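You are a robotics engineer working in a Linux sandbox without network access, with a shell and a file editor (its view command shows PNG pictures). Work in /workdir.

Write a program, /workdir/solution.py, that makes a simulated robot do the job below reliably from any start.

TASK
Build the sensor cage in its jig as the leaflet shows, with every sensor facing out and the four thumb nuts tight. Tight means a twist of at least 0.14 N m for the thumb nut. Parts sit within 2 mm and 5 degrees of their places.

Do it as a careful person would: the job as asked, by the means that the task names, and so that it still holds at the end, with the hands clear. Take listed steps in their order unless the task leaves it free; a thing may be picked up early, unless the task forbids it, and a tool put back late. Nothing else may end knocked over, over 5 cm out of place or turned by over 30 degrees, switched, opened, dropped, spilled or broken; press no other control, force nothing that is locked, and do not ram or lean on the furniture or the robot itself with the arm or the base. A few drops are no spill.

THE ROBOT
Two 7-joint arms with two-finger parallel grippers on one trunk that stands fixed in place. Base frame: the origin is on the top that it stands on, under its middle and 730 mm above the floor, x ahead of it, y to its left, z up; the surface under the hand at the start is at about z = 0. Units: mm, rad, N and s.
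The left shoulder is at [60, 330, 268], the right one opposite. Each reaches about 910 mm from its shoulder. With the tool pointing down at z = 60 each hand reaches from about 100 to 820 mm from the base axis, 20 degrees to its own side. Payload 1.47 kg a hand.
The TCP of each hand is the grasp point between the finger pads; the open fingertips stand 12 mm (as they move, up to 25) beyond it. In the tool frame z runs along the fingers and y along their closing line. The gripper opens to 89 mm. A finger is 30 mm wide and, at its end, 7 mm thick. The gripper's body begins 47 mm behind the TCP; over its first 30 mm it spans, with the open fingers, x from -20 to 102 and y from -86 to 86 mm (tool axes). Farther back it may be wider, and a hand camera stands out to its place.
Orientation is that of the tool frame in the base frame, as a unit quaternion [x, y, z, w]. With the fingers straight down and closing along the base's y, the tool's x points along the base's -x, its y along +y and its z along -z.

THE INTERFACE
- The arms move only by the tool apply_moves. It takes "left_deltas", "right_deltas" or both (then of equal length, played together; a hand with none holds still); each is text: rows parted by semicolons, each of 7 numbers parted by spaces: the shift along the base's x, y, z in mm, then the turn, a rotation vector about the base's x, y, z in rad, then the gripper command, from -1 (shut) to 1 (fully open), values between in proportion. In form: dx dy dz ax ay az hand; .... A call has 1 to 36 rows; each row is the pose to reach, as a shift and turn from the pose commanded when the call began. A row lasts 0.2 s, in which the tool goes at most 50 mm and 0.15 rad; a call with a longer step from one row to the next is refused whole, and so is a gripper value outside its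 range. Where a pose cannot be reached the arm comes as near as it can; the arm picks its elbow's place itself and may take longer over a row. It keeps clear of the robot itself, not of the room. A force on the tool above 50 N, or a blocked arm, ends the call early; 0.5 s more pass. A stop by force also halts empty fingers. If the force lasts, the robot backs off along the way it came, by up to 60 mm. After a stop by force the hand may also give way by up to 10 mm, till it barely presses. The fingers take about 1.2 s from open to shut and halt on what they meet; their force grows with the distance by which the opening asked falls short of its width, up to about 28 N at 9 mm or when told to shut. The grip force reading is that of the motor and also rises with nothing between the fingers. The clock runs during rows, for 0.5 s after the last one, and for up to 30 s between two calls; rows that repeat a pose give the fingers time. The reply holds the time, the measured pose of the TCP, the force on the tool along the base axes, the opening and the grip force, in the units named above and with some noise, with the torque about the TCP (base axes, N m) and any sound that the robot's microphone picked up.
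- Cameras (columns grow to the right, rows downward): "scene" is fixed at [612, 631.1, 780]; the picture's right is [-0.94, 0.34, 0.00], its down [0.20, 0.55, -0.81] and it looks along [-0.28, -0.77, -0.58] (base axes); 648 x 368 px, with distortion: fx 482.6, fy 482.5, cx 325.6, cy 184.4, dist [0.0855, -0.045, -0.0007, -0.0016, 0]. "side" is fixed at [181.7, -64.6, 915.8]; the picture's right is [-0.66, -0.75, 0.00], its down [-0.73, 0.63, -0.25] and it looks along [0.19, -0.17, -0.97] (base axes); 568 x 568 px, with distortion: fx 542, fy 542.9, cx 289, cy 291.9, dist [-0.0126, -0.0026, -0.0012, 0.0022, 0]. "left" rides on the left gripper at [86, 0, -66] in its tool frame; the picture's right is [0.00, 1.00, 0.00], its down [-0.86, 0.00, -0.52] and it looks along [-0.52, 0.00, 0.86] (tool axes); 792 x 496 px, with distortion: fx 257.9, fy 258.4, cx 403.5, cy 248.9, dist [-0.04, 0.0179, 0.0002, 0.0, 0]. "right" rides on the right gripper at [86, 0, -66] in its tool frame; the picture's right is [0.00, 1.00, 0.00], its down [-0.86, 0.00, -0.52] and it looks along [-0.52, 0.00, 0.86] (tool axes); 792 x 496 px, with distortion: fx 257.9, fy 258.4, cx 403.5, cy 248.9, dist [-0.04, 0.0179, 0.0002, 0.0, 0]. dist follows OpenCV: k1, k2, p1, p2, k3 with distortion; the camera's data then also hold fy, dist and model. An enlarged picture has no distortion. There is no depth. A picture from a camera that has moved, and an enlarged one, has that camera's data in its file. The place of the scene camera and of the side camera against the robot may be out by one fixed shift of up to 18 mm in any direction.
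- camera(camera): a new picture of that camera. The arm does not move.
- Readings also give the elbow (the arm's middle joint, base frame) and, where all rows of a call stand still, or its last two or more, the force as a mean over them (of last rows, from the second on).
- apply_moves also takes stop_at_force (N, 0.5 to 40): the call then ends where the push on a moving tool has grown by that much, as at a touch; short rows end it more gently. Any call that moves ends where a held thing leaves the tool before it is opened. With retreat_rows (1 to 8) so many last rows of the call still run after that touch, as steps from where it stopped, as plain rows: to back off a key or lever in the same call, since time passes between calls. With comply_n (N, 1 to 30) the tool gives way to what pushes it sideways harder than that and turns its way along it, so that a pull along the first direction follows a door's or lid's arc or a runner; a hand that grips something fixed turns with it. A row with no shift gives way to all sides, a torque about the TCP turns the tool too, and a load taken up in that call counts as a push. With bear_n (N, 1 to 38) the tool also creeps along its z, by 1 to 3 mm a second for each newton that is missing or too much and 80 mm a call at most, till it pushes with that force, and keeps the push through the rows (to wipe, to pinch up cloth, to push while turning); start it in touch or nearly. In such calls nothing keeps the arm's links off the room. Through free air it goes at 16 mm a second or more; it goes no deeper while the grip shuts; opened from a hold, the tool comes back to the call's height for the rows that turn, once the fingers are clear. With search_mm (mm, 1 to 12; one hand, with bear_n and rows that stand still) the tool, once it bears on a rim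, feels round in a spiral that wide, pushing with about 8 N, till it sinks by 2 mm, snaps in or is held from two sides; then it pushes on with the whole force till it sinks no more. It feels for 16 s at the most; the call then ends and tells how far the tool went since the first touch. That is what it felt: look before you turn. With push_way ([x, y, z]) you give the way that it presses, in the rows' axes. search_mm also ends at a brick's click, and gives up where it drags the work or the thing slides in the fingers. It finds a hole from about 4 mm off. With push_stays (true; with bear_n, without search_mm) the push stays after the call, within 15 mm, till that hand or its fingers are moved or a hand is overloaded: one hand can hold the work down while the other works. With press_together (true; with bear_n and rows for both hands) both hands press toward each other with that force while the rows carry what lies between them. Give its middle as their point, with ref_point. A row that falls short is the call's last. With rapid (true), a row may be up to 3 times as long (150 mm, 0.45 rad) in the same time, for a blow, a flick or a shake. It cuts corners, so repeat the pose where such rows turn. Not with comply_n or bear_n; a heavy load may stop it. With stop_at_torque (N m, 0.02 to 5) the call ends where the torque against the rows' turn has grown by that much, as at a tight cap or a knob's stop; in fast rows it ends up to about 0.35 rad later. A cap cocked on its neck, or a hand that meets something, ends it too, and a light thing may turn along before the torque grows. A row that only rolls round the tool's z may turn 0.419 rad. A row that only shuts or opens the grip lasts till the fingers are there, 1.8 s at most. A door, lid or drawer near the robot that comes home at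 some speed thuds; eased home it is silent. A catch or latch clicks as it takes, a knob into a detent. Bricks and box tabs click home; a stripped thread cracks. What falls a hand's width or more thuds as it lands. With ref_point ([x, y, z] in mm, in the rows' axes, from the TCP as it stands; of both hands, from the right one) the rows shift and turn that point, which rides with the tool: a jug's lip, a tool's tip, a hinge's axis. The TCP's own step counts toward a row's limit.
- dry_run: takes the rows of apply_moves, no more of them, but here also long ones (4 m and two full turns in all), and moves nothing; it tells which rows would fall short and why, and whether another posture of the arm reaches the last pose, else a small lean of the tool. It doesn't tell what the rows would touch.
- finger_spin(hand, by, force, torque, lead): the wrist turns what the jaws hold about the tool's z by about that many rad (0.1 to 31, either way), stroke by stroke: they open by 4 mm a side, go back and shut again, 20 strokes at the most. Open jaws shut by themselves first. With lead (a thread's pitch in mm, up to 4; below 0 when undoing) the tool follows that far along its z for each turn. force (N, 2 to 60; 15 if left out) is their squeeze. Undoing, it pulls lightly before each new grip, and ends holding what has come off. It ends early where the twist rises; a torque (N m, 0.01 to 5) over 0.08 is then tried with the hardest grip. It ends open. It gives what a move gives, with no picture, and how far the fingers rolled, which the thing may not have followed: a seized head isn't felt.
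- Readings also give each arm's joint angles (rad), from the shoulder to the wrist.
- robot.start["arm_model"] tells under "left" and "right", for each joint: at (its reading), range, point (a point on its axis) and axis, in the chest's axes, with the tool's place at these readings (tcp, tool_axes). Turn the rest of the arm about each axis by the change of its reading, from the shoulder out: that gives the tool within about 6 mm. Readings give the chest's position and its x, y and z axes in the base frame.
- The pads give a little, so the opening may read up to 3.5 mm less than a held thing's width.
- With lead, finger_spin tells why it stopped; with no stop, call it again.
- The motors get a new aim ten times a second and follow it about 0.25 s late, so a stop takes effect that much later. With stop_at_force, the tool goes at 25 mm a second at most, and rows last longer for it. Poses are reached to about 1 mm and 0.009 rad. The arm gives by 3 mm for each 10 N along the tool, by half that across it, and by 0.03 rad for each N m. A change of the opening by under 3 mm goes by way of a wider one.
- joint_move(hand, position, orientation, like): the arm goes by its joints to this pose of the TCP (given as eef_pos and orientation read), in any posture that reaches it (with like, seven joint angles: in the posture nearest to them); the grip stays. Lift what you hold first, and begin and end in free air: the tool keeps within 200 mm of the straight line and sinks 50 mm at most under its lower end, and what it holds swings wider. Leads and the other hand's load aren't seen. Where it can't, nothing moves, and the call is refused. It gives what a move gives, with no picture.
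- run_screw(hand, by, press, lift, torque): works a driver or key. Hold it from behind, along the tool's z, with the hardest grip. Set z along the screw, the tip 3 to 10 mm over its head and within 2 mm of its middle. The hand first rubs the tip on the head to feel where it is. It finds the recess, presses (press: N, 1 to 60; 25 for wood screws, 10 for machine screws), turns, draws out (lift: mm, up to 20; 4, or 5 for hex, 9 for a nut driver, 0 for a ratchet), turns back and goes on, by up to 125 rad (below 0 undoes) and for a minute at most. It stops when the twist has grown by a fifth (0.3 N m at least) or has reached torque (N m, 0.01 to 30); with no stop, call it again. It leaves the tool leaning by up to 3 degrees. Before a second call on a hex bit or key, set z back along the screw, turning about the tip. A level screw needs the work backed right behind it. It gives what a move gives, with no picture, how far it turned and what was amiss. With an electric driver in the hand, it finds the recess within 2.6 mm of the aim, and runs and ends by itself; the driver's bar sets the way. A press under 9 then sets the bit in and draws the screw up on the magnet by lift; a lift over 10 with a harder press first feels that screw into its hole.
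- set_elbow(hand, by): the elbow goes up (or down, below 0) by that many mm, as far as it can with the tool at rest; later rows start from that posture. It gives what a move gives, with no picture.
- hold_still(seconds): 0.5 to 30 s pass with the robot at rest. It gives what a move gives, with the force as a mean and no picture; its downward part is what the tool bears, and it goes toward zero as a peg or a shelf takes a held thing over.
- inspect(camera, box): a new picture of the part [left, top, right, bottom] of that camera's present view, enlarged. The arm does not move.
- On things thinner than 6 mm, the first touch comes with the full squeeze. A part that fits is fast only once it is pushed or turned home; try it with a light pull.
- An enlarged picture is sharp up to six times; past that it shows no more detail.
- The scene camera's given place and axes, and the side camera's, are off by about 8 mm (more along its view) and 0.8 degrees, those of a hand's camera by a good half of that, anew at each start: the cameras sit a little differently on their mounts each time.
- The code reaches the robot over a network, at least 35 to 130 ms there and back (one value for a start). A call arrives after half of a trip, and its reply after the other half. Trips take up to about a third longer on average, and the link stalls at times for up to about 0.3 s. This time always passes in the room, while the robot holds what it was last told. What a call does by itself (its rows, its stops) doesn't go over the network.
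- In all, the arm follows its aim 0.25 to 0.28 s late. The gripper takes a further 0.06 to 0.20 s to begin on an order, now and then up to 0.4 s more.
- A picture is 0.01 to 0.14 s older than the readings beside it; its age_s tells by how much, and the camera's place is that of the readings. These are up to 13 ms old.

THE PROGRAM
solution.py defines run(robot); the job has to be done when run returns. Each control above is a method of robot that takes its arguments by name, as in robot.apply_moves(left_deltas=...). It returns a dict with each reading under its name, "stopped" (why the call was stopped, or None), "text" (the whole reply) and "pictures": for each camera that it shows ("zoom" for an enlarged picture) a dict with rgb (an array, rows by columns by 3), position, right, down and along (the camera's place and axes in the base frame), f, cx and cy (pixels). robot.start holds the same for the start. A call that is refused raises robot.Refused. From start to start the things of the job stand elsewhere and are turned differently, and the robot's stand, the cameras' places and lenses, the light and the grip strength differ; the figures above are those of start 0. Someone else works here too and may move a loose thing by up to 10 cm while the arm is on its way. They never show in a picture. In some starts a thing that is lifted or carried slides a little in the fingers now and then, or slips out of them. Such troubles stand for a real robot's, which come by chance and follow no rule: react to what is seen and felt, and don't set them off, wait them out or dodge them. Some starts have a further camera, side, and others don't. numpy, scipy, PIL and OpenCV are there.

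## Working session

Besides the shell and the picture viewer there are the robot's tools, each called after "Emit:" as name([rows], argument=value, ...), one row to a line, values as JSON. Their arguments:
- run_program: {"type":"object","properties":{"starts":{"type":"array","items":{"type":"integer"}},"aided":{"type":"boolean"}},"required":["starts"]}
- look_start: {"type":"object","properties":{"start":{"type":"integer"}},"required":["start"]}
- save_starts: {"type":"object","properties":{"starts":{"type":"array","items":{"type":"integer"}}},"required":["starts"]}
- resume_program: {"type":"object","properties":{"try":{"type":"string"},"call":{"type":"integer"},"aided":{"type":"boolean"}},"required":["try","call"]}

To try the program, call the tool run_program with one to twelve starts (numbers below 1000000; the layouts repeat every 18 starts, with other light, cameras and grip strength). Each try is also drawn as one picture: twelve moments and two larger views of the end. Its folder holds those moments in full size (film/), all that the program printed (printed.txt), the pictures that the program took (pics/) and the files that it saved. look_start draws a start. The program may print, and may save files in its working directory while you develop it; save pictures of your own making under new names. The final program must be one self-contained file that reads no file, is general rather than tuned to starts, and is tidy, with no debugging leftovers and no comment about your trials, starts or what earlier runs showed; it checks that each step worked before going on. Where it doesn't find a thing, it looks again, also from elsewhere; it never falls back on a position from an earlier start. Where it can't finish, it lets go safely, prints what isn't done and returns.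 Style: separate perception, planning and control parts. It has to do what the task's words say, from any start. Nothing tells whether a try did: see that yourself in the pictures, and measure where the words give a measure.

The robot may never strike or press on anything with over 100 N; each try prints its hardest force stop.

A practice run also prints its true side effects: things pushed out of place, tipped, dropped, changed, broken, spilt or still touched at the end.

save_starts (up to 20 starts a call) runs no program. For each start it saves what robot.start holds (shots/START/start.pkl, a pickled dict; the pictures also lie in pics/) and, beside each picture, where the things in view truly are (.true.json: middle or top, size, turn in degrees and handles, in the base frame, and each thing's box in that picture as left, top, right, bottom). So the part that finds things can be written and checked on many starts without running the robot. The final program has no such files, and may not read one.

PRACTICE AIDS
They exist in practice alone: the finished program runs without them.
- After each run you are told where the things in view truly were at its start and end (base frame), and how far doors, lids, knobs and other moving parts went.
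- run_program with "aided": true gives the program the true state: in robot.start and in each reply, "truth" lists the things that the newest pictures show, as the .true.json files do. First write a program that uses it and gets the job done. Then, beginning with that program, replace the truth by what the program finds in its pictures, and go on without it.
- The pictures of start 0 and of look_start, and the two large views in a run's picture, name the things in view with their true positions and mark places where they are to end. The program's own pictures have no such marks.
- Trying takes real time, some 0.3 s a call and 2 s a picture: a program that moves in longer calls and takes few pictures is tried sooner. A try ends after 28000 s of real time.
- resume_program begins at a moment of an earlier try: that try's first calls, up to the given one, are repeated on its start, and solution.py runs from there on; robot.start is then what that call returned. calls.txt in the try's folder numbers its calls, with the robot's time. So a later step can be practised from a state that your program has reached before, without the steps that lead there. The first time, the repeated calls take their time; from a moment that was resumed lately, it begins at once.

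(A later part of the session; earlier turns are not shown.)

```bash
kill -- -$(cat /tmp/bash_jobs.1000/b4c559c42866/pid); cd /workdir/dev; cat src/a_geometry.py src/b_parts.py
```

```text
"""Builds the sensor cage in its jig: posts, sensor panels, slip ring panel, thumb nuts.

Lengths are in mm, angles in rad, forces in N; poses are 4 x 4 matrices in the base frame.
"""
import contextlib
import functools
import itertools
import math
from typing import NamedTuple

import cv2
import numpy as np
from scipy import ndimage
from scipy.optimize import least_squares
from scipy.spatial.transform import Rotation

QUARTER = math.pi / 2
X, Y, Z = np.eye(3)


class Trouble(Exception):
    """A step did not work out."""


# ======================================================================================
# Geometry
# ======================================================================================

def pose(position=(0, 0, 0), rotvec=(0, 0, 0)):
    T = np.eye(4)
    T[:3, :3] = cv2.Rodrigues(np.array(rotvec, float))[0]
    T[:3, 3] = position
    return T


def upright(x, y, z=0.0, yaw=0.0):
    return pose((x, y, z), (0, 0, yaw))


def turn_about(point, rotvec):
    T = pose(rotvec=rotvec)
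    T[:3, 3] = point - T[:3, :3] @ point
    return T


def inverse(T):
    Q = np.eye(4)
    Q[:3, :3] = T[:3, :3].T
    Q[:3, 3] = -T[:3, :3].T @ T[:3, 3]
    return Q


def apply(T, points):
    return np.asarray(points, float) @ T[:3, :3].T + T[:3, 3]


def raised(T, height):
    return pose((0, 0, height)) @ T


def rotvec_of(R):
    return Rotation.from_matrix(R[:3, :3]).as_rotvec()


def aligning(a, b):
    """The least turn that takes the direction a to the direction b, as a rotation vector."""
    axis = np.cross(a, b)
    return unit(axis) * math.atan2(np.linalg.norm(axis), np.dot(a, b))


def yaw_of(T):
    return math.atan2(T[1, 0], T[0, 0])


def tilt_of(T):
    return math.acos(min(1.0, abs(T[2, 2])))


def wrap(angle, period=2 * math.pi):
    return (angle + period / 2) % period - period / 2


def unit(v):
    return v / (np.linalg.norm(v, axis=-1, keepdims=True) + 1e-12)


def first(items):
    return items[0]


def gap(A, B):
    """Distance between two poses as seen from above."""
    return float(np.linalg.norm(A[:2, 3] - B[:2, 3]))


# How a solid looks. OPEN is the background, HIDES a thing that only covers others.
OPEN, DARK, LIGHT, HIDES = range(4)


class Solid:
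    """A convex body spanned by two rings of corners."""

    def __init__(self, lower, upper, tone=LIGHT):
        lower, upper = np.asarray(lower, float), np.asarray(upper, float)
        self.lower, self.upper, self.tone = lower, upper, tone
        lower_next, upper_next = np.roll(lower, -1, 0), np.roll(upper, -1, 0)
        pairs = ((lower, lower_next), (upper, upper_next), (lower, upper))
        self.edges = np.concatenate([np.stack(pair, 1) for pair in pairs])
        self.centre = (lower.mean(0) + upper.mean(0)) / 2
        self.radius = np.linalg.norm(np.vstack([lower, upper]) - self.centre, axis=1).max()
        normals = unit(np.vstack([np.cross(upper_next - lower, lower_next - upper),
                                  np.cross(lower, lower_next).sum(0),
                                  np.cross(upper, upper_next).sum(0)]))
        on_faces = np.vstack([lower, lower[:1], upper[:1]])
        self.normals = normals * np.sign(((on_faces - self.centre) * normals).sum(1))[:, None]
        self.offsets = (self.normals * on_faces).sum(1)

    def moved(self, T, tone=None):
        return Solid(apply(T, self.lower), apply(T, self.upper), tone or self.tone)

    def distance(self, points):
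        return (points @ self.normals.T - self.offsets).max(-1)

    def hit(self, eye, rays):
        """How far each ray from the eye goes before it meets this body."""
        depth = np.full(len(rays), np.inf)
        towards = self.centre - eye
        near = np.flatnonzero(towards @ towards - (rays @ towards) ** 2 <= self.radius ** 2)
        slope = rays[near] @ self.normals.T
        slope[np.abs(slope) < 1e-9] = 1e-9
        t = (self.offsets - self.normals @ eye) / slope
        enter = np.where(slope < 0, t, -np.inf).max(1)
        leave = np.where(slope > 0, t, np.inf).min(1)
        depth[near] = np.where((enter < leave) & (enter > 0), enter, np.inf)
        return depth


def prism(corners, z0, z1, tone=LIGHT):
    return Solid([(x, y, z0) for x, y in corners], [(x, y, z1) for x, y in corners], tone)


def box(x0, x1, y0, y1, z0, z1, tone=LIGHT):
    return prism([(x0, y0), (x1, y0), (x1, y1), (x0, y1)], z0, z1, tone)


def circle(radius, x=0.0, y=0.0, sides=24):
    angles = np.arange(sides) * 2 * math.pi / sides
    return np.c_[x + radius * np.cos(angles), y + radius * np.sin(angles)]


def cone(x, y, z0, z1, r0, r1, tone=LIGHT, sides=24):
    return Solid(np.c_[circle(r0, x, y, sides), np.full(sides, z0)],
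                 np.c_[circle(r1, x, y, sides), np.full(sides, z1)], tone)


def band(inner, outer, z0, z1, tone=LIGHT):
    """The ring between two polygons with equally many corners, in convex pieces."""
    return [prism([inner[k - 1], outer[k - 1], outer[k], inner[k]], z0, z1, tone)
            for k in range(len(inner))]


def placed(solids, T, tone=None):
    return [solid.moved(T, tone) for solid in solids]


def fourfold(solids):
    return [solid for k in range(4) for solid in placed(solids, upright(0, 0, 0, k * QUARTER))]


class Shape:
    """Solids, with points spread along their edges."""

    def __init__(self, solids, spacing):
        self.solids = solids
        edges = np.concatenate([solid.edges for solid in solids if solid.tone != HIDES])
        spans = edges[:, 1] - edges[:, 0]
        counts = np.maximum(1, np.round(np.linalg.norm(spans, axis=1) / spacing)).astype(int)
        edge = np.repeat(np.arange(len(edges)), counts)
        share = np.concatenate([(np.arange(n) + 0.5) / n for n in counts])
        self.points = edges[edge, 0] + spans[edge] * share[:, None]
        self.tangents = unit(spans[edge])

    def outline(self, at, eye, others=()):
        """The edge points where the eye sees the tone change, with the shape at the pose `at`.

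        Gives their numbers, the way across each edge in the shape's frame, and the sign with
        which the brightness changes that way (0 where that is not known).
        """
        own_eye = apply(inverse(at), eye)
        tones = np.array([solid.tone for solid in (*self.solids, *others)] + [OPEN])

        def look(points):
            """The tone seen towards each point, and how far behind the point it lies."""
            rays = unit(points - own_eye)
            depths = np.array([solid.hit(own_eye, rays) for solid in self.solids]
                              + [solid.hit(eye, rays @ at[:3, :3].T) for solid in others]
                              + [np.full(len(rays), 1e6)])
            tone, behind = tones[depths.argmin(0)], depths.min(0) - np.linalg.norm(points - own_eye, axis=1)
            return np.where((tone == HIDES) & (behind > 3), OPEN, tone), behind

        across = unit(np.cross(self.tangents, self.points - own_eye))
        before, behind_before = look(self.points - 0.01 * across)
        after, behind_after = look(self.points + 0.01 * across)
        in_front = np.minimum(behind_before, behind_after) > -0.3
        seen = np.flatnonzero(in_front & (before != after) & (before != HIDES) & (after != HIDES))
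        points, step = self.points[seen], 0.5 * across[seen]
        seen = seen[(look(points - step)[0] == before[seen]) & (look(points + step)[0] == after[seen])]
        return seen, across[seen], (before[seen] == DARK) * 1 - (after[seen] == DARK) * 1


# ======================================================================================
# The parts and the hand. A part's origin is in the middle of its underside.
# ======================================================================================

BOLT_AT = 44.0          # from the middle of the jig, along both of its axes
SOCKET_FLOOR = 10.5     # heights above the bench
SOCKET_TOP = 15.5
BOLT_TOP = 95.7
BOARD_TOP = 8.0
RACK_FLOOR = 6.0
RACK_TOP = 20.0
RACK_PITCH = 36.0
POST_WIDTH, POST_HEIGHT = 15.0, 76.0
PANEL_WIDTH, PANEL_HEIGHT, PANEL_THICKNESS = 78.6, 70.0, 2.0
LID_WIDTH, LID_THICKNESS = 106.0, 2.0      # the lid is the slip ring panel
HUB_WIDTH, HUB_TOP, LID_HEIGHT = 22.0, 30.0, 34.5
NUT_WIDTH, NUT_HEIGHT = 19.3, 12.0
THREAD_PITCH = 0.8


def jig_solids():
    z = SOCKET_FLOOR
    section = [(7.9, z), (10.85, z), (10.85, z + 4.15), (9.9, z + 4.9), (7.9, z + 4.0)]
    wall = Solid([(u, -u, h) for u, h in section], [(u, u, h) for u, h in section], DARK)
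    bolt = [cone(0, 0, z, BOLT_TOP - 1, 2.45, 2.45, sides=16),
            cone(0, 0, BOLT_TOP - 1, BOLT_TOP, 2.45, 1.45, sides=16)]
    return fourfold(placed(fourfold([wall]) + bolt, upright(BOLT_AT, BOLT_AT)))


def post_solids():
    """Four legs about a core; the slots between them and the bore look darker."""
    def leg(half, z):
        return [(x, y, z) for x, y in ((1.35, 1.35), (half, 1.35), (half, half - 0.4), (half - 0.4, half), (1.35, half))]

    half, top = POST_WIDTH / 2, POST_HEIGHT
    quarter = [Solid(leg(half - 0.4, 0), leg(half, 0.4)), Solid(leg(half, 0.4), leg(half, top - 0.4)),
               Solid(leg(half, top - 0.4), leg(half - 0.4, top)),
               box(half - 0.2, half + 0.02, -1.35, 1.35, 3, top - 3, DARK)]
    bore = [cone(0, 0, z - 0.02, z + 0.02, 2.75, 2.75, DARK, 16) for z in (0, top)]
    return fourfold(quarter) + [box(-4.05, 4.05, -4.05, 4.05, 0, top)] + bore


def panel_solids():
    """The plate spans x and z. Room is left for the sensor on either face."""
    w, h, t = PANEL_WIDTH / 2, PANEL_HEIGHT / 2, PANEL_THICKNESS / 2
    flat = []
    for u, v in itertools.product((-1, 1), repeat=2):
        for corners in ([(0, h - 7.5), (w, h - 7.5), (w, h - 2.3), (w - 2.3, h), (0, h)],
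                        [(w - 8, 0), (w, 0), (w, h - 7), (w - 8, h - 7)],
                        [(14.7, 8.5), (w - 6, h - 8.6), (w - 9.6, h - 5), (11.5, 12)],
                        [(0, 0), (14.7, 0), (14.7, 8.5), (11.5, 12), (0, 12)]):
            flat.append(prism(np.array(corners) * (u, v), -t, t))
    flat.append(box(-12.6, 12.6, -8.8, 8.8, -t - 5, t + 5, HIDES))
    return placed(flat, pose((0, 0, h), (QUARTER, 0, 0)))


def lid_solids():
    w, t = LID_WIDTH / 2, LID_THICKNESS
    hole = circle(3.1, BOLT_AT, BOLT_AT, 16)
    ways = hole - BOLT_AT
    pad = BOLT_AT + (w - BOLT_AT) * ways / np.abs(ways).max(1, keepdims=True)
    spoke = prism([(11, 13), (13, 11), (36, 34), (34, 36)], 0, t)
    quarter = [box(41, w, -35.1, 35.1, 0, t), spoke, *band(hole, pad, 0, t)]
    return fourfold(quarter) + [cone(0, 0, t, 4.5, 22, 22, DARK, 36),
                                cone(0, 0, 4.5, HUB_TOP, HUB_WIDTH / 2, HUB_WIDTH / 2, DARK),
                                cone(0, 0, HUB_TOP, LID_HEIGHT, 3.9, 3.9, LIGHT, 16)]


def nut_solids():
    return [cone(0, 0, 0, 3, 5.5, 5.5), cone(0, 0, 3, NUT_HEIGHT, NUT_WIDTH / 2, NUT_WIDTH / 2)]


JIG = Shape(jig_solids(), 2.0)
JIG_STAND_IN = [box(-66, 66, -66, 66, 0, 9), *fourfold([cone(BOLT_AT, BOLT_AT, 9, BOLT_TOP, 2.5, 2.5, sides=6)])]
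POST = Shape(post_solids(), 1.2)
PANEL = Shape(panel_solids(), 2.0)
LID = Shape(lid_solids(), 2.5)
NUT = Shape(nut_solids(), 1.2)

FINGER_REACH = 25.0     # from the TCP to the fingertips at narrow openings
PAD_WIDTH = 31.0
CAMERA_ON_TOOL = np.array([[0, -0.8562, -0.5166, 86.3],
                           [1, 0, 0, 0],
                           [0, -0.5166, 0.8562, -66.6],
                           [0, 0, 0, 1]])


def finger_reach(opening):
    return math.sqrt(55 ** 2 - (opening / 2 - 9) ** 2) - 30


def finger_solids(opening, tone=HIDES):
    """Pads, finger backs and knuckles in the tool frame."""
    half, tip = opening / 2, finger_reach(opening)
    finger = [box(-PAD_WIDTH / 2, PAD_WIDTH / 2, half, half + 7.5, tip - 48, tip, tone),
              box(-9, 9, half, half + 12, tip - 50, tip - 8, tone),
              Solid([(x, y, tip - 40) for x, y in ((-16, half), (16, half), (16, half + 19), (-16, half + 19))],
                    [(x, y, -75) for x, y in ((-16, 0), (16, 0), (16, 66), (-16, 66))], tone)]
    return finger + placed(finger, upright(0, 0, 0, math.pi))


def palm_solids():
    """Gripper body, hand camera and flange in the tool frame."""
    return [box(-22, 22, -52, 52, -80, -47), cone(0, 0, -160, -77, 54, 54, sides=8),
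            box(60, 102, -22, 22, -110, -47), box(-64, -30, -25, 25, -126, -86),
            cone(0, 0, -290, -160, 46, 46, sides=8)]
```

```bash
cd /workdir/dev; cat src/c_perception.py src/d_search.py
```

```text
# ======================================================================================
# Perception: pictures, and fitting shapes to the edges in them
# ======================================================================================

class View:
    """A picture from the hand camera. `mount` corrects the camera pose that came with it."""

    def __init__(self, picture, opening, mount):
        self.rgb = np.ascontiguousarray(picture['rgb'])
        self.size = np.array(self.rgb.shape[1::-1])
        self.focal = np.array([picture['f'], picture.get('fy', picture['f'])])
        self.centre = np.array([picture['cx'], picture['cy']])
        self.distortion = picture.get('dist')
        u, _, vt = np.linalg.svd(np.column_stack([picture[k] for k in ('right', 'down', 'along')]))
        self.given = pose(picture['position'])
        self.given[:3, :3] = u @ vt
        self.tool = self.given @ inverse(CAMERA_ON_TOOL)
        self.fingers = placed(finger_solids(opening), self.tool)
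        self.mount = mount
        self.tones = cv2.GaussianBlur(np.sqrt(self.rgb.astype(np.float32) + 8), (0, 0), 0.7)

    @property
    def camera(self):
        return self.given @ self.mount

    def pixels(self, points):
        """Where points given in the camera's frame appear."""
        xy = points[..., :2] / np.maximum(points[..., 2:], 1e-3)
        if self.distortion is not None:
            k1, k2, p1, p2, k3 = self.distortion
            x, y = xy[..., 0], xy[..., 1]
            r2 = np.minimum(x * x + y * y, 5.0)
            gain = 1 + r2 * (k1 + r2 * (k2 + r2 * k3))
            xy = np.stack([x * gain + 2 * p1 * x * y + p2 * (r2 + 2 * x * x),
                           y * gain + p1 * (r2 + 2 * y * y) + 2 * p2 * x * y], -1)
        return xy * self.focal + self.centre

    def project(self, points):
        return self.pixels(apply(inverse(self.camera), points))

    def open_to_view(self):
        """Mask of the pixels that the hand itself does not cover."""
        mask = np.ones(self.rgb.shape[:2], np.uint8)
        for solid in self.fingers + placed(palm_solids()[:1], self.tool):
            corners = self.project(solid.edges[:, 0])
            cv2.fillConvexPoly(mask, cv2.convexHull(np.clip(corners, -9e3, 9e3).astype(np.int32)), 0)
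        return cv2.erode(mask, np.ones((15, 15), np.uint8))


class Eye:
    """The camera on a hand."""

    def __init__(self, robot, hand):
        self.robot, self.hand, self.mount = robot, hand, np.eye(4)
        self.lens = View(robot.start['pictures'][hand.name], hand.opening, self.mount)

    def wide(self):
        picture = self.robot.camera(camera=self.hand.name)['pictures'][self.hand.name]
        return View(picture, self.hand.opening, self.mount)

    def close(self, points):
        """An enlarged picture that takes in these points."""
        pixels = self.lens.pixels(apply(inverse(self.hand.pose @ CAMERA_ON_TOOL @ self.mount), points))
        size = self.lens.size
        low, high = np.clip(pixels.min(0), 0, size), np.clip(pixels.max(0), 0, size)
        half = size * np.clip(((high - low) / size).max(), 1 / 5, 1) / 2
        middle = np.clip((low + high) / 2, half, size - half)
        frame = [int(v) for v in (*(middle - half), *(middle + half))]
        picture = self.robot.inspect(camera=self.hand.name, box=frame)['pictures']['zoom']
        return View(picture, self.hand.opening, self.mount)


def sample(image, pixels, border=cv2.BORDER_REPLICATE):
    pixels = pixels.astype(np.float32)
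    return cv2.remap(image, pixels[..., 0], pixels[..., 1], cv2.INTER_LINEAR, borderMode=border)


class EdgeMatch:
    """For each outline point of a shape, the best edge in a view within `reach` mm."""

    def __init__(self, view, shape, at, camera, reach, scenery):
        seen, across, sign = shape.outline(at, camera[:3, 3], [*view.fingers, *scenery])
        in_camera = inverse(camera) @ at
        points = apply(in_camera, shape.points[seen])
        pixels = view.pixels(points)
        inside = (points[:, 2] > 10) & (pixels > 4).all(1) & (pixels < view.size - 5).all(1)
        seen, across, sign, pixels = seen[inside], across[inside], sign[inside], pixels[inside]
        self.view, self.points = view, shape.points[seen]

        def shift(way):
            return (view.pixels(apply(in_camera, self.points + 0.1 * way)) - pixels) * 10

        along = unit(shift(shape.tangents[seen]))
        normals = np.c_[-along[:, 1], along[:, 0]]
        per_mm = (shift(across) * normals).sum(1)
        self.normals, self.per_mm = normals * np.sign(per_mm)[:, None], np.abs(per_mm) + 1e-6
        self.found, self.weights = pixels, np.zeros(len(seen))
        if len(seen):
            self._scan(along, sign, np.maximum(reach * self.per_mm, 2.0)[:, None])

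    def _scan(self, along, sign, span):
        count = int(min(span.max(), 90)) + 2
        steps = np.arange(-count, count + 1)
        lines = self.found[:, None] + steps[:, None] * self.normals[:, None]
        profile = sum(sample(self.view.tones, lines + k * along[:, None]) for k in (-2, 0, 2)) / 3
        slope = (profile[:, 2:] - profile[:, :-2]) / 2
        slope = np.where(sign[:, None] != 0, sign[:, None] * slope.mean(2), np.sqrt((slope ** 2).mean(2)))
        steps, middle = steps[2:-2], slope[:, 1:-1]
        peaks = (middle >= slope[:, :-2]) & (middle > slope[:, 2:]) & (np.abs(steps) <= span)
        merit = np.where(peaks, middle, 0) * np.exp(-0.7 * (steps / span) ** 2)
        row, best = np.arange(len(merit)), merit.argmax(1)
        a, b, c = (slope[row, best + k] for k in range(3))
        offsets = steps[best] + np.clip(0.5 * (a - c) / np.minimum(a - 2 * b + c, -1e-6), -0.5, 0.5)
        self.found = self.found + offsets[:, None] * self.normals
        self.weights = np.where(merit[row, best] > 0, np.clip((b - 0.06) / 0.25, 0, 1), 0)

    def misfit(self, at, camera):
        """Distances in mm between the outline and the edges found."""
        pixels = self.view.pixels(apply(inverse(camera) @ at, self.points))
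        return ((pixels - self.found) * self.normals).sum(1) / self.per_mm


def adjust(views, shape, poses, spread, reaches, scenery=()):
    """Finds the values for which the shape lies on its edges.

    poses(values, view) gives the poses of the shape and of the camera. The values start at
    zero, and `spread` tells how far each is expected to be off. Gives them, and the share
    of the outline that lies on an edge in the end.
    """
    spread = np.asarray(spread, float)
    values, free = np.zeros(len(spread)), np.flatnonzero(spread)
    support = 0.0
    for reach in reaches:
        matches = [EdgeMatch(view, shape, *poses(values, view), reach, scenery) for view in views]

        def misfit(trial):
            return np.concatenate([match.misfit(*poses(trial, match.view)) for match in matches])

        strength = np.concatenate([match.weights for match in matches])
        if len(strength) < 12:
            return values, 0.0
        errors = misfit(values)
        jacobian = np.column_stack([misfit(values + 1e-3 * np.diag(spread)[k]) - errors for k in free]) * 1e3
        scale, step = max(reach / 3, 0.1), np.zeros(len(free))
        for _ in range(8):
            weights = strength / (1 + ((errors + jacobian @ step) / scale) ** 2) ** 2 / (0.3 + 2 * scale) ** 2
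            step = -np.linalg.solve(jacobian.T @ (jacobian * weights[:, None]) + np.eye(len(free)),
                                    jacobian.T @ (weights * errors) + values[free] / spread[free])
        values[free] += step * spread[free]
        tolerance = np.maximum(0.3, 0.8 / np.concatenate([match.per_mm for match in matches]))
        support = float(np.mean((strength > 0.1) & (np.abs(errors + jacobian @ step) < tolerance)))
    return values, support


def fit(views, shape, guess, spread, reaches, scenery=(), frame=None):
    """The pose of a part near `guess`, and the share of its outline that bears it out.

    `spread` is for shifts along and turns about the axes of `frame`, or else the part's own.
    """
    frame = guess if frame is None else frame

    def moved(values):
        return frame @ pose(values[:3], values[3:]) @ inverse(frame) @ guess

    values, support = adjust(views, shape, lambda values, view: (moved(values), view.camera),
                             spread, reaches, scenery)
    return moved(values), support


def scan(views, shape, guesses, radius, step, scenery=()):
    """Slides each guess over the bench; gives the pose whose outline meets the most contrast."""
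    ticks = np.arange(-radius, radius + step / 2, step)
    shifts = np.array([(x, y, 0) for x in ticks for y in ticks])

    def evidence(view, guess):
        seen, across, sign = shape.outline(guess, view.camera[:3, 3], [*view.fingers, *scenery])
        seen, across, sign = (values[::len(seen) // 120 + 1] for values in (seen, across, sign))
        if not len(seen):
            return np.zeros((len(shifts), 1))

        def change(way):
            ends = [apply(guess, shape.points[seen] + k * step * way) + shifts[:, None] for k in (-0.7, 0.7)]
            before, after = (sample(view.tones, view.project(end)) for end in ends)
            return after - before

        over, along = change(across), np.abs(change(shape.tangents[seen])).mean(2)
        over = np.where(sign != 0, sign * over.mean(2), np.abs(over).mean(2))
        return np.clip(over, -1, 1) - np.clip(along, 0, 1)

    scores = np.array([np.hstack([evidence(view, guess) for view in views]).mean(1) for guess in guesses])
    guess, shift = np.unravel_index(scores.argmax(), scores.shape)
    return pose(shifts[shift]) @ guesses[guess]


def calibrate(views, jig, mount, reaches, sightings=()):
    """Refines the pose of the jig and the camera's mount together.

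    Sightings, the jig as each view alone shows it, first bring both roughly into line.
    """
    spread = np.array([6, 6, 0.03] + [5] * 3 + [0.01] * 3)

    def split(values):
        return jig @ upright(values[0], values[1], 0, values[2]), mount @ pose(values[3:6], values[6:])

    def poses(values, view):
        new_jig, new_mount = split(values)
        return new_jig, view.given @ new_mount

    def disagreement(values):
        sockets = np.c_[rectangle(BOLT_AT, BOLT_AT), np.full(4, SOCKET_FLOOR + 2.5)]
        errors = [values / spread]
        for view, sighting in zip(views, sightings):
            at, camera = poses(values, view)
            errors += list(view.pixels(apply(inverse(camera) @ at, sockets)) - view.project(apply(sighting, sockets)))
        return np.concatenate(errors)

    if sightings:
        jig, mount = split(least_squares(disagreement, np.zeros(9), x_scale=spread, loss='soft_l1').x)
    values, support = adjust(views, JIG, poses, spread, reaches)
    return *split(values), support


# ======================================================================================
# Perception: searching the bench
# ======================================================================================

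class TopView:
    """Views redrawn on level planes over a piece of the bench; rows run along y."""

    def __init__(self, views, low, high, cell):
        self.views, self.low, self.cell = views, np.array(low, float), cell
        self.x, self.y = np.meshgrid(np.arange(low[0], high[0], cell), np.arange(low[1], high[1], cell))
        self.masks = [view.open_to_view().astype(np.float32) for view in views]

    def layers(self, height, feature):
        """Per view: feature(picture redrawn at that height), and how much it counts there."""
        points = np.dstack([self.x, self.y, np.full(self.x.shape, height)])
        for view, mask in zip(self.views, self.masks):
            local = apply(inverse(view.camera), points)
            pixels = view.pixels(local)
            steepness = (view.camera[2, 3] - height) / np.linalg.norm(local, axis=2)
            weight = sample(mask, pixels, cv2.BORDER_CONSTANT) * (local[..., 2] > 20) * steepness ** 2
            weight = cv2.erode(weight.astype(np.float32), np.ones((5, 5), np.uint8))
            yield feature(sample(view.rgb, pixels).astype(np.float32)), weight

    def mean(self, height, feature):
        total, count = 0.0, 0.05
        for values, weight in self.layers(height, feature):
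            total, count = total + values * weight, count + weight
        return total / count

    def stencil(self, polygons, yaw, radius):
        """A kernel that averages over polygons (even-odd rule) turned by yaw."""
        half, fine = math.ceil(radius / self.cell), 4
        image = np.zeros(((2 * half + 1) * fine,) * 2, np.uint8)
        turn = upright(0, 0, 0, yaw)[:2, :2]
        cv2.fillPoly(image, [np.round(((np.asarray(p) @ turn.T / self.cell + half + 0.5) * fine - 0.5) * 16)
                             .astype(np.int32) for p in polygons], 1, shift=4)
        kernel = cv2.resize(image.astype(np.float32), (2 * half + 1,) * 2, interpolation=cv2.INTER_AREA)
        return kernel / kernel.sum()

    def average(self, image, polygons, yaw=0.0):
        radius = max(np.linalg.norm(polygon, axis=1).max() for polygon in polygons)
        return cv2.filter2D(image, -1, self.stencil(polygons, yaw, radius))

    def shifted(self, image, offset):
        """The image as found `offset` mm away from each cell."""
        move = np.c_[np.eye(2), -np.asarray(offset[:2]) / self.cell]
        return cv2.warpAffine(image, move, image.shape[::-1])

    def along_edges(self, field, segments, yaw):
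        """How well a field of edge directions follows line segments turned by yaw, -1 to 1."""
        segments = np.asarray(segments, float) @ upright(0, 0, 0, yaw)[:2, :2].T / self.cell
        half = math.ceil(np.abs(segments).max()) + 3
        kernel, total = np.zeros((2 * half + 1,) * 2, np.complex64), 0
        for start, end in segments:
            way = complex(*(end - start))
            count = math.ceil(abs(way) * 3)
            cells = np.round(np.linspace(start, end, count) + half).astype(int)
            np.add.at(kernel, (cells[:, 1], cells[:, 0]), -(way / abs(way)) ** 2)
            total += count
        parts = [cv2.filter2D(np.ascontiguousarray(part(field)), -1, np.ascontiguousarray(part(kernel)))
                 for part in (np.real, np.imag)]
        return sum(parts) / total

    def peaks(self, score_at, yaws, count, apart):
        """The best (score, x, y, yaw) of score_at(yaw), at least `apart` mm from each other."""
        best, best_yaw = np.full(self.x.shape, -np.inf), np.zeros(self.x.shape)
        for yaw in yaws:
            score = score_at(yaw)
            best_yaw[score > best] = yaw
            best = np.maximum(best, score)
        found = []
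        for _ in range(count):
            at = np.unravel_index(best.argmax(), best.shape)
            found.append((float(best[at]), self.x[at], self.y[at], best_yaw[at]))
            best[np.hypot(self.x - self.x[at], self.y - self.y[at]) < apart] = -np.inf
        return found


def rectangle(half_x, half_y):
    return np.array([(-half_x, -half_y), (half_x, -half_y), (half_x, half_y), (-half_x, half_y)])


def sides_of(polygon):
    return [(polygon[k - 1], polygon[k]) for k in range(len(polygon))]


def brightness(rgb):
    return np.log(rgb.mean(2) + 10)


def yellowness(rgb):
    r, g, b = rgb.transpose(2, 0, 1)
    return np.clip((np.minimum(r, 1.3 * g) - b - 2 * np.maximum(0, g - r)) / (np.maximum(r, g) + 15), 0, 0.5) * 2


def hue(rgb):
    logs = np.log(cv2.blur(rgb, (3, 3)) + 8)
    return logs - logs.mean(2, keepdims=True)


def edge_field(rgb):
    """Edge directions as complex numbers of doubled angle, their strength levelled off."""
    image = cv2.GaussianBlur(np.log(rgb + 15), (0, 0), 0.6)
    slope = cv2.Sobel(image, -1, 1, 0, scale=1 / 8) + 1j * cv2.Sobel(image, -1, 0, 1, scale=1 / 8)
    field = (slope ** 2).mean(2)
    return (field / (np.abs(field) + 0.03 ** 2)).astype(np.complex64)


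def turns(period, step):
    return np.arange(0, period - 1e-6, math.radians(step))


def free_spots(top, jig, shoulder):
    """(cost, pose) of a few places on the bare bench that are roomy and easy to work at."""
    layers = list(top.layers(0, hue))
    round_jig = np.abs(np.hypot(top.x - jig[0, 3], top.y - jig[1, 3]) - 160) < 50
    colour = np.median(np.vstack([hues[round_jig & (weight > 0.2)] for hues, weight in layers]), 0)
    bare = [(np.linalg.norm(hues - colour, axis=2) < 0.45 * np.linalg.norm(colour)) & (weight > 0.05)
            for hues, weight in layers]
    room = ndimage.distance_transform_edt(np.sum(bare, 0) > 1) * top.cell
    reach, out = (np.hypot(top.x - x, top.y - y) for x, y in (shoulder[:2], jig[:2, 3]))
    score = np.minimum(room, 60) - np.clip(250 - reach, 0, None) / 2 - np.abs(out - 150) / 6
    return [((60 - value) / 20, upright(x, y)) for value, x, y, _ in top.peaks(lambda yaw: score, [0], 3, 60)]


def search_jig(top):
    """Four dark square frames on a light ground."""
    image = top.mean(SOCKET_FLOOR + 2.5, lambda rgb: brightness(rgb) - cv2.blur(brightness(rgb), (31, 31)))

    def score_at(yaw):
        frame = top.average(image, [rectangle(11, 11), rectangle(7.5, 7.5)], yaw)
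        inside = top.average(image, [rectangle(6, 6)], yaw)
        around = top.average(image, [rectangle(17, 17), rectangle(13, 13)], yaw)
        socket = np.minimum(inside + 0.1, around) - frame
        corners = apply(upright(0, 0, 0, yaw), np.c_[rectangle(BOLT_AT, BOLT_AT), np.zeros(4)])
        return np.min([top.shifted(socket, corner) for corner in corners], 0)

    return top.peaks(score_at, turns(QUARTER, 3), 2, 30)


def sight_jig(views, around, radius):
    """(view, pose of the jig) for the views that agree on where it is, the clearest first."""
    found = [(*peak, view) for view in views
             for peak in search_jig(TopView([view], around[:2] - radius, around[:2] + radius, 1.5)) if peak[0] > 0.1]
    groups = [[peak for peak in found if math.hypot(peak[1] - x, peak[2] - y) < 25] for _, x, y, _, _ in found]
    group = max(groups, key=lambda group: sum(peak[0] for peak in group), default=[])
    return [(view, upright(x, y, 0, wrap(yaw, QUARTER))) for _, x, y, yaw, view in sorted(group, key=lambda peak: -peak[0])]


def search_posts(top, count):
    """Slim things that each view shows darker than what lies to both sides, at every height."""
    cells = np.dstack([top.x - top.low[0], top.y - top.low[1]]) / top.cell
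    scores = []
    for height in np.linspace(BOARD_TOP + 8, BOARD_TOP + POST_HEIGHT - 6, 4):
        total, weights = 0.0, 0.05
        for view, (image, weight) in zip(top.views, top.layers(height, lambda rgb: cv2.blur(brightness(rgb), (3, 3)))):
            across = unit(np.dstack([view.camera[1, 3] - top.y, top.x - view.camera[0, 3]])) / top.cell
            a, b, c, d = (sample(image, cells + k * across) for k in (-14, -5, 5, 14))
            ridge = np.clip((np.minimum(a, d) - np.maximum(b, c)) / 0.6, 0, 1)
            dark = np.clip((cv2.blur(image, (41, 41)) - np.maximum(b, c)) / 0.6, 0, 1)
            total, weights = total + weight * (0.7 * ridge + 0.3 * dark), weights + weight
        scores.append(total / weights)
    score = (np.min(scores, 0) + np.mean(scores, 0)) / 2
    return top.peaks(lambda yaw: score, [0], count, 30)


def search_lid(top, count):
    """A square frame around a dark disc."""
    field = top.mean(LID_THICKNESS, edge_field)
    image = top.mean(4, lambda rgb: brightness(rgb) - cv2.blur(brightness(rgb), (61, 61)))
    disc = top.average(image, [circle(36), circle(27)]) - top.average(image, [circle(20), circle(8)])
    lines = sides_of(rectangle(LID_WIDTH / 2, LID_WIDTH / 2)) + sides_of(rectangle(41, 41)) + sides_of(circle(22))
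    return top.peaks(lambda yaw: top.along_edges(field, lines, yaw) * np.clip(disc * 2, 0, 1),
                     turns(QUARTER, 2), count, 40)


def search_rack(top, count):
    """A plate with four rails that run along its x axis."""
    low, high = top.mean(RACK_FLOOR - 2, edge_field), top.mean(RACK_FLOOR + PANEL_HEIGHT, edge_field)
    places = (np.arange(4) - 1.5) * RACK_PITCH
    plate = sides_of(rectangle(52, 70))
    tops = [((-38, y), (38, y)) for y in places]
    return top.peaks(lambda yaw: (top.along_edges(low, plate, yaw) + top.along_edges(high, tops, yaw)) / 2,
                     turns(math.pi, 2), count, 40)


def search_nuts(top, count):
    """Round yellow things, on the bench or on a board."""
    scores = []
    for foot in (0, BOARD_TOP):
        yellow = top.mean(foot + NUT_HEIGHT * 0.7, yellowness)
        blob = top.average(yellow, [circle(9), circle(3)]) - top.average(yellow, [circle(20), circle(14)])
        rim = top.along_edges(top.mean(foot + NUT_HEIGHT, edge_field), sides_of(circle(NUT_WIDTH / 2)), 0)
        scores.append(np.sqrt(np.clip(blob, 0, 1)) * rim)
    score = np.max(scores, 0)
    return top.peaks(lambda yaw: score, [0], count, 15)
```

```bash
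cd /workdir/dev; cat src/e_kinds.py src/f_kinematics.py
```

```text
# ======================================================================================
# The kinds of parts: how each is recognised, where it is held and where it belongs
# ======================================================================================

class Pinch(NamedTuple):
    """A place to hold a part, in its own frame."""
    point: np.ndarray
    closing: np.ndarray
    width: float
    opening: float
    depth: float            # how far past the point the fingertips go, the floor permitting
    floor: float = 2.0      # how near they may come to what the part rests on
    cost: float = 0.0


def all_round(point, *sizes):
    return [Pinch(point, upright(0, 0, 0, yaw)[:3, 0], *sizes) for yaw in turns(math.pi, 22.5)]


def corners(jig, height):
    return [jig @ upright(0, 0, 0, k * QUARTER) @ upright(BOLT_AT, BOLT_AT, height) for k in range(4)]


def is_upright(part):
    return part[2, 2] > math.cos(0.1)


def straightened(part, point):
    """A part that all but stands upright, turned about a point of its own till it does."""
    if part[2, 2] < math.cos(0.06):
        return part
    return turn_about(apply(part, point), aligning(part[:3, 2], Z)) @ part


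def squeezed(hold, pinch):
    """The pose in the tool's frame into which the shutting fingers push a part."""
    point, closing = apply(hold, pinch.point), hold[:3, :3] @ pinch.closing
    return pose(-point[1] * Y) @ turn_about(point, aligning(closing, np.sign(closing[1]) * Y)) @ hold


class Kind:
    look_turn = 0.7     # the camera swings this far to both sides of a part to locate it
    slack = 12          # how far a guess may be off
    spread = (3, 3, 4, 0.02, 0.02, 0.1)
    stances = (Z,)      # the directions that point up when a part is set aside

    def bounds(self, part, margin=0.0):
        points = self.shape.points
        low, high = points.min(0) - margin, points.max(0) + margin
        return apply(part, list(itertools.product(*zip(low, high))))

    def middle(self, part):
        return self.bounds(part).mean(0)

    def variants(self, guess):
        return [guess]

    def seatings(self, seat):
        return [seat @ upright(0, 0, 0, k * QUARTER) for k in range(4)]

    def rests(self, spot):
        """Poses in which the part can be set down there."""
        for up in self.stances:
            stance = pose(rotvec=aligning(up, Z)) @ pose(-self.middle(np.eye(4)))
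            stance = raised(stance, -apply(stance, self.shape.points)[:, 2].min())
            yield from (spot @ upright(0, 0, 0, yaw) @ stance for yaw in turns(2 * math.pi, 45))


class Post(Kind):
    name, shape = 'corner post', POST
    entry = BOLT_TOP - SOCKET_FLOOR
    stand_in = [box(-7.4, 7.4, -7.4, 7.4, 0, POST_HEIGHT, DARK)]
    pinches = [Pinch(height * Z, closing, POST_WIDTH, 28, 15) for height in (45, 61) for closing in (X, Y)]
    stances = (Z, X, Y, -X, -Y)

    def guesses(self, top):
        return [upright(x, y, BOARD_TOP) for score, x, y, _ in search_posts(top, 8) if score > 0.25]

    def variants(self, guess):
        return [guess @ upright(0, 0, 0, yaw) for yaw in turns(QUARTER, 15)]

    def seats(self, jig):
        return corners(jig, SOCKET_FLOOR)


class Panel(Kind):
    """Once its sensor has been found, a panel's y axis points to that side."""

    name, shape = 'sensor panel', PANEL
    look_turn = 1.1
    spread = (2, 2, 1, 0.04, 0.01, 0.04)
    entry = SOCKET_FLOOR + POST_HEIGHT - SOCKET_TOP
    stand_in = [box(-39.3, 39.3, -1, 1, 0, PANEL_HEIGHT, HIDES)]
    pinches = ([Pinch(np.array((x, 0, z)), Y, PANEL_THICKNESS, 16, 8.5)
                for x, z in ((0, 61.5), (0, 8.5), (-30.8, 35), (30.8, 35))]
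               + [Pinch(48 * Z, X, PANEL_WIDTH, 87, 5, -1.5, 6), Pinch(35 * Z, Z, PANEL_HEIGHT, 82, 5, -1.5, 6)])
    stances = (Y, -Y, *(unit(a + b) for a in (Y, -Y) for b in (X, -X, -Z)))

    def guesses(self, top):
        _, x, y, yaw = search_rack(top, 1)[0]
        return [upright(x, y, RACK_FLOOR, yaw) @ upright(0, (k - 1.5) * RACK_PITCH) for k in range(4)]

    def variants(self, guess):
        return [guess @ pose(rotvec=(tilt, 0, yaw)) for tilt in (-0.035, 0, 0.035) for yaw in (-0.03, 0.03)]

    def seats(self, jig):
        return [jig @ upright(0, 0, 0, k * QUARTER) @ upright(0, BOLT_AT, SOCKET_TOP) for k in range(4)]

    def seatings(self, seat):
        return [seat]


class Lid(Kind):
    name, shape = 'slip ring panel', LID
    slack = 8
    spread = (3, 3, 2, 0.02, 0.02, 0.05)
    entry = BOLT_TOP - SOCKET_FLOOR - POST_HEIGHT
    stand_in = [box(-53, 53, -53, 53, 0, LID_THICKNESS, HIDES), cone(0, 0, 2, LID_HEIGHT, 11, 11, HIDES, 8)]
    pinches = all_round(19 * Z, HUB_WIDTH, 38, 11)

    def guesses(self, top):
        return [upright(x, y, 0, yaw) for score, x, y, yaw in search_lid(top, 2) if score > 0.15]

    def variants(self, guess):
        return [guess @ upright(0, 0, 0, yaw) for yaw in (-0.04, 0, 0.04)]

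    def seats(self, jig):
        return [raised(jig, SOCKET_FLOOR + POST_HEIGHT)]


class Nut(Kind):
    name, shape = 'thumb nut', NUT
    slack = 7
    spread = (3, 3, 4, 0.06, 0.06, 0)
    entry = BOLT_TOP - SOCKET_FLOOR - POST_HEIGHT - LID_THICKNESS
    stand_in = [cone(0, 0, 0, NUT_HEIGHT, 9.6, 9.6, HIDES, 8)]
    pinches = all_round(7.5 * Z, NUT_WIDTH, 29, 5)
    stances = (Z, X, Y, -X, -Y, unit(1e-6 * X - Z))

    def guesses(self, top):
        return [upright(x, y) for score, x, y, _ in search_nuts(top, 8) if score > 0.25]

    def variants(self, guess):
        return [upright(*guess[:2, 3], foot) for foot in (0, BOARD_TOP)]

    def seats(self, jig):
        return corners(jig, SOCKET_FLOOR + POST_HEIGHT + LID_THICKNESS)

    def seatings(self, seat):
        return [seat @ upright(0, 0, 0, yaw) for yaw in turns(2 * math.pi, 22.5)]


def sensor_evidence(views, panel):
    """Above zero where the middle of the panel's +y face is more speckled than that of the other."""
    x, z = np.meshgrid(np.arange(-11, 11, 0.3), np.arange(-6, 6, 0.6) + PANEL_HEIGHT / 2)
    total = 0.0
    for view in views:
        face = np.sign(apply(inverse(panel), view.camera[:3, 3])[1])
        points = apply(panel, np.dstack([x, np.full(x.shape, 2.0 * face), z]))
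        patch = brightness(sample(view.rgb, view.project(points)).astype(np.float32))
        total += face * np.abs(patch - cv2.blur(patch, (15, 1))).mean()
    return total


# ======================================================================================
# Planning: postures of the arm
# ======================================================================================

def tool_at(position, side):
    """Fingers down, with the camera towards the bearing `side`."""
    return upright(*position, side) @ pose(rotvec=(math.pi, 0, 0))


def about(axis, angles):
    return Rotation.from_euler(axis, angles[:, None]).as_matrix()


class Kinematics:
    """An arm whose joints, when it stands straight up, turn about z and y by turns."""

    def __init__(self, start, name):
        model = start['arm_model'][name]
        self.rest, self.limits = np.array(model['at']), np.array(model['range'])
        chest = pose(start['chest position'])
        chest[:3, :3] = np.transpose(start['chest axes'])
        self.axes, self.points = unit(np.array(model['axis']) @ chest[:3, :3].T), apply(chest, model['point'])
        self.tool = pose(model['tcp'])
        self.tool[:3, :3] = np.transpose(model['tool_axes'])
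        self.tool = chest @ self.tool
        tool, (self.shoulder, _, _, elbow, _, wrist, _) = self.forward(np.zeros(7))
        self.upper_arm, self.forearm, self.hand = elbow - self.shoulder, wrist - elbow, pose(-wrist) @ tool

    def forward(self, angles):
        """The tool's pose, and a point on each joint's axis."""
        T, points = np.eye(4), []
        for axis, point, turn in zip(self.axes, self.points, angles - self.rest):
            points.append(apply(T, point))
            T = T @ turn_about(point, axis * turn)
        return T @ self.tool, np.array(points)

    def postures(self, target):
        """Joint angles, elbows and wrists for a pose of the tool, in small steps of the last joint."""
        q7 = np.tile(np.linspace(*self.limits[6], 360), 2)
        hand = target[:3, :3] @ self.hand[:3, :3].T @ about('z', -q7)
        wrists = target[:3, 3] - hand @ self.hand[:3, 3]
        reach = np.einsum('nji,nj->ni', hand, wrists - self.shoulder)
        upper, fore = (complex(link[2], link[0]) for link in (self.upper_arm, self.forearm))
        in_hand = reach[:, 2] + 1j * reach[:, 0]
        with np.errstate(invalid='ignore'):
            bend = np.arccos(((reach ** 2).sum(1) - abs(upper) ** 2 - abs(fore) ** 2) / (2 * abs(upper * fore)))
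            q4 = np.angle(upper / fore) + bend
            in_forearm = upper * np.exp(-1j * q4) + fore
            q6 = wrap(np.repeat([1, -1], 360) * np.arccos(in_forearm.real / np.abs(in_hand)) - np.angle(in_hand))
            q5 = np.arctan2(-reach[:, 1] / in_forearm.imag, (in_hand * np.exp(1j * q6)).imag / in_forearm.imag)
        good = np.isfinite(q5)
        if not good.any():
            return np.zeros((0, 7)), np.zeros((0, 3)), np.zeros((0, 3))
        q4, q5, q6, q7 = q4[good], q5[good], q6[good], q7[good]
        R = hand[good] @ about('y', -q6) @ about('z', -q5) @ about('y', -q4)
        sign = -np.sign(R[:, 2, 0])
        q1, q3 = np.arctan2(sign * R[:, 1, 2], sign * R[:, 0, 2]), np.arctan2(sign * R[:, 2, 1], -sign * R[:, 2, 0])
        q2 = sign * np.arccos(np.clip(R[:, 2, 2], -1, 1))
        return np.c_[q1, q2, q3, q4, q5, q6, q7], self.shoulder + R @ self.upper_arm, wrists[good]

    def room(self, angles):
        """How far each joint is from the nearer end of its range."""
        return np.minimum(angles - self.limits[:, 0], self.limits[:, 1] - angles)

    def bearing(self, point):
        return math.atan2(point[1] - self.shoulder[1], point[0] - self.shoulder[0])

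    def outward(self, point, radius):
        """The point, pushed away from the column to at least that radius."""
        reach = (point - self.shoulder) * (1, 1, 0)
        return point + reach * max(0.0, radius / np.linalg.norm(reach) - 1)
```

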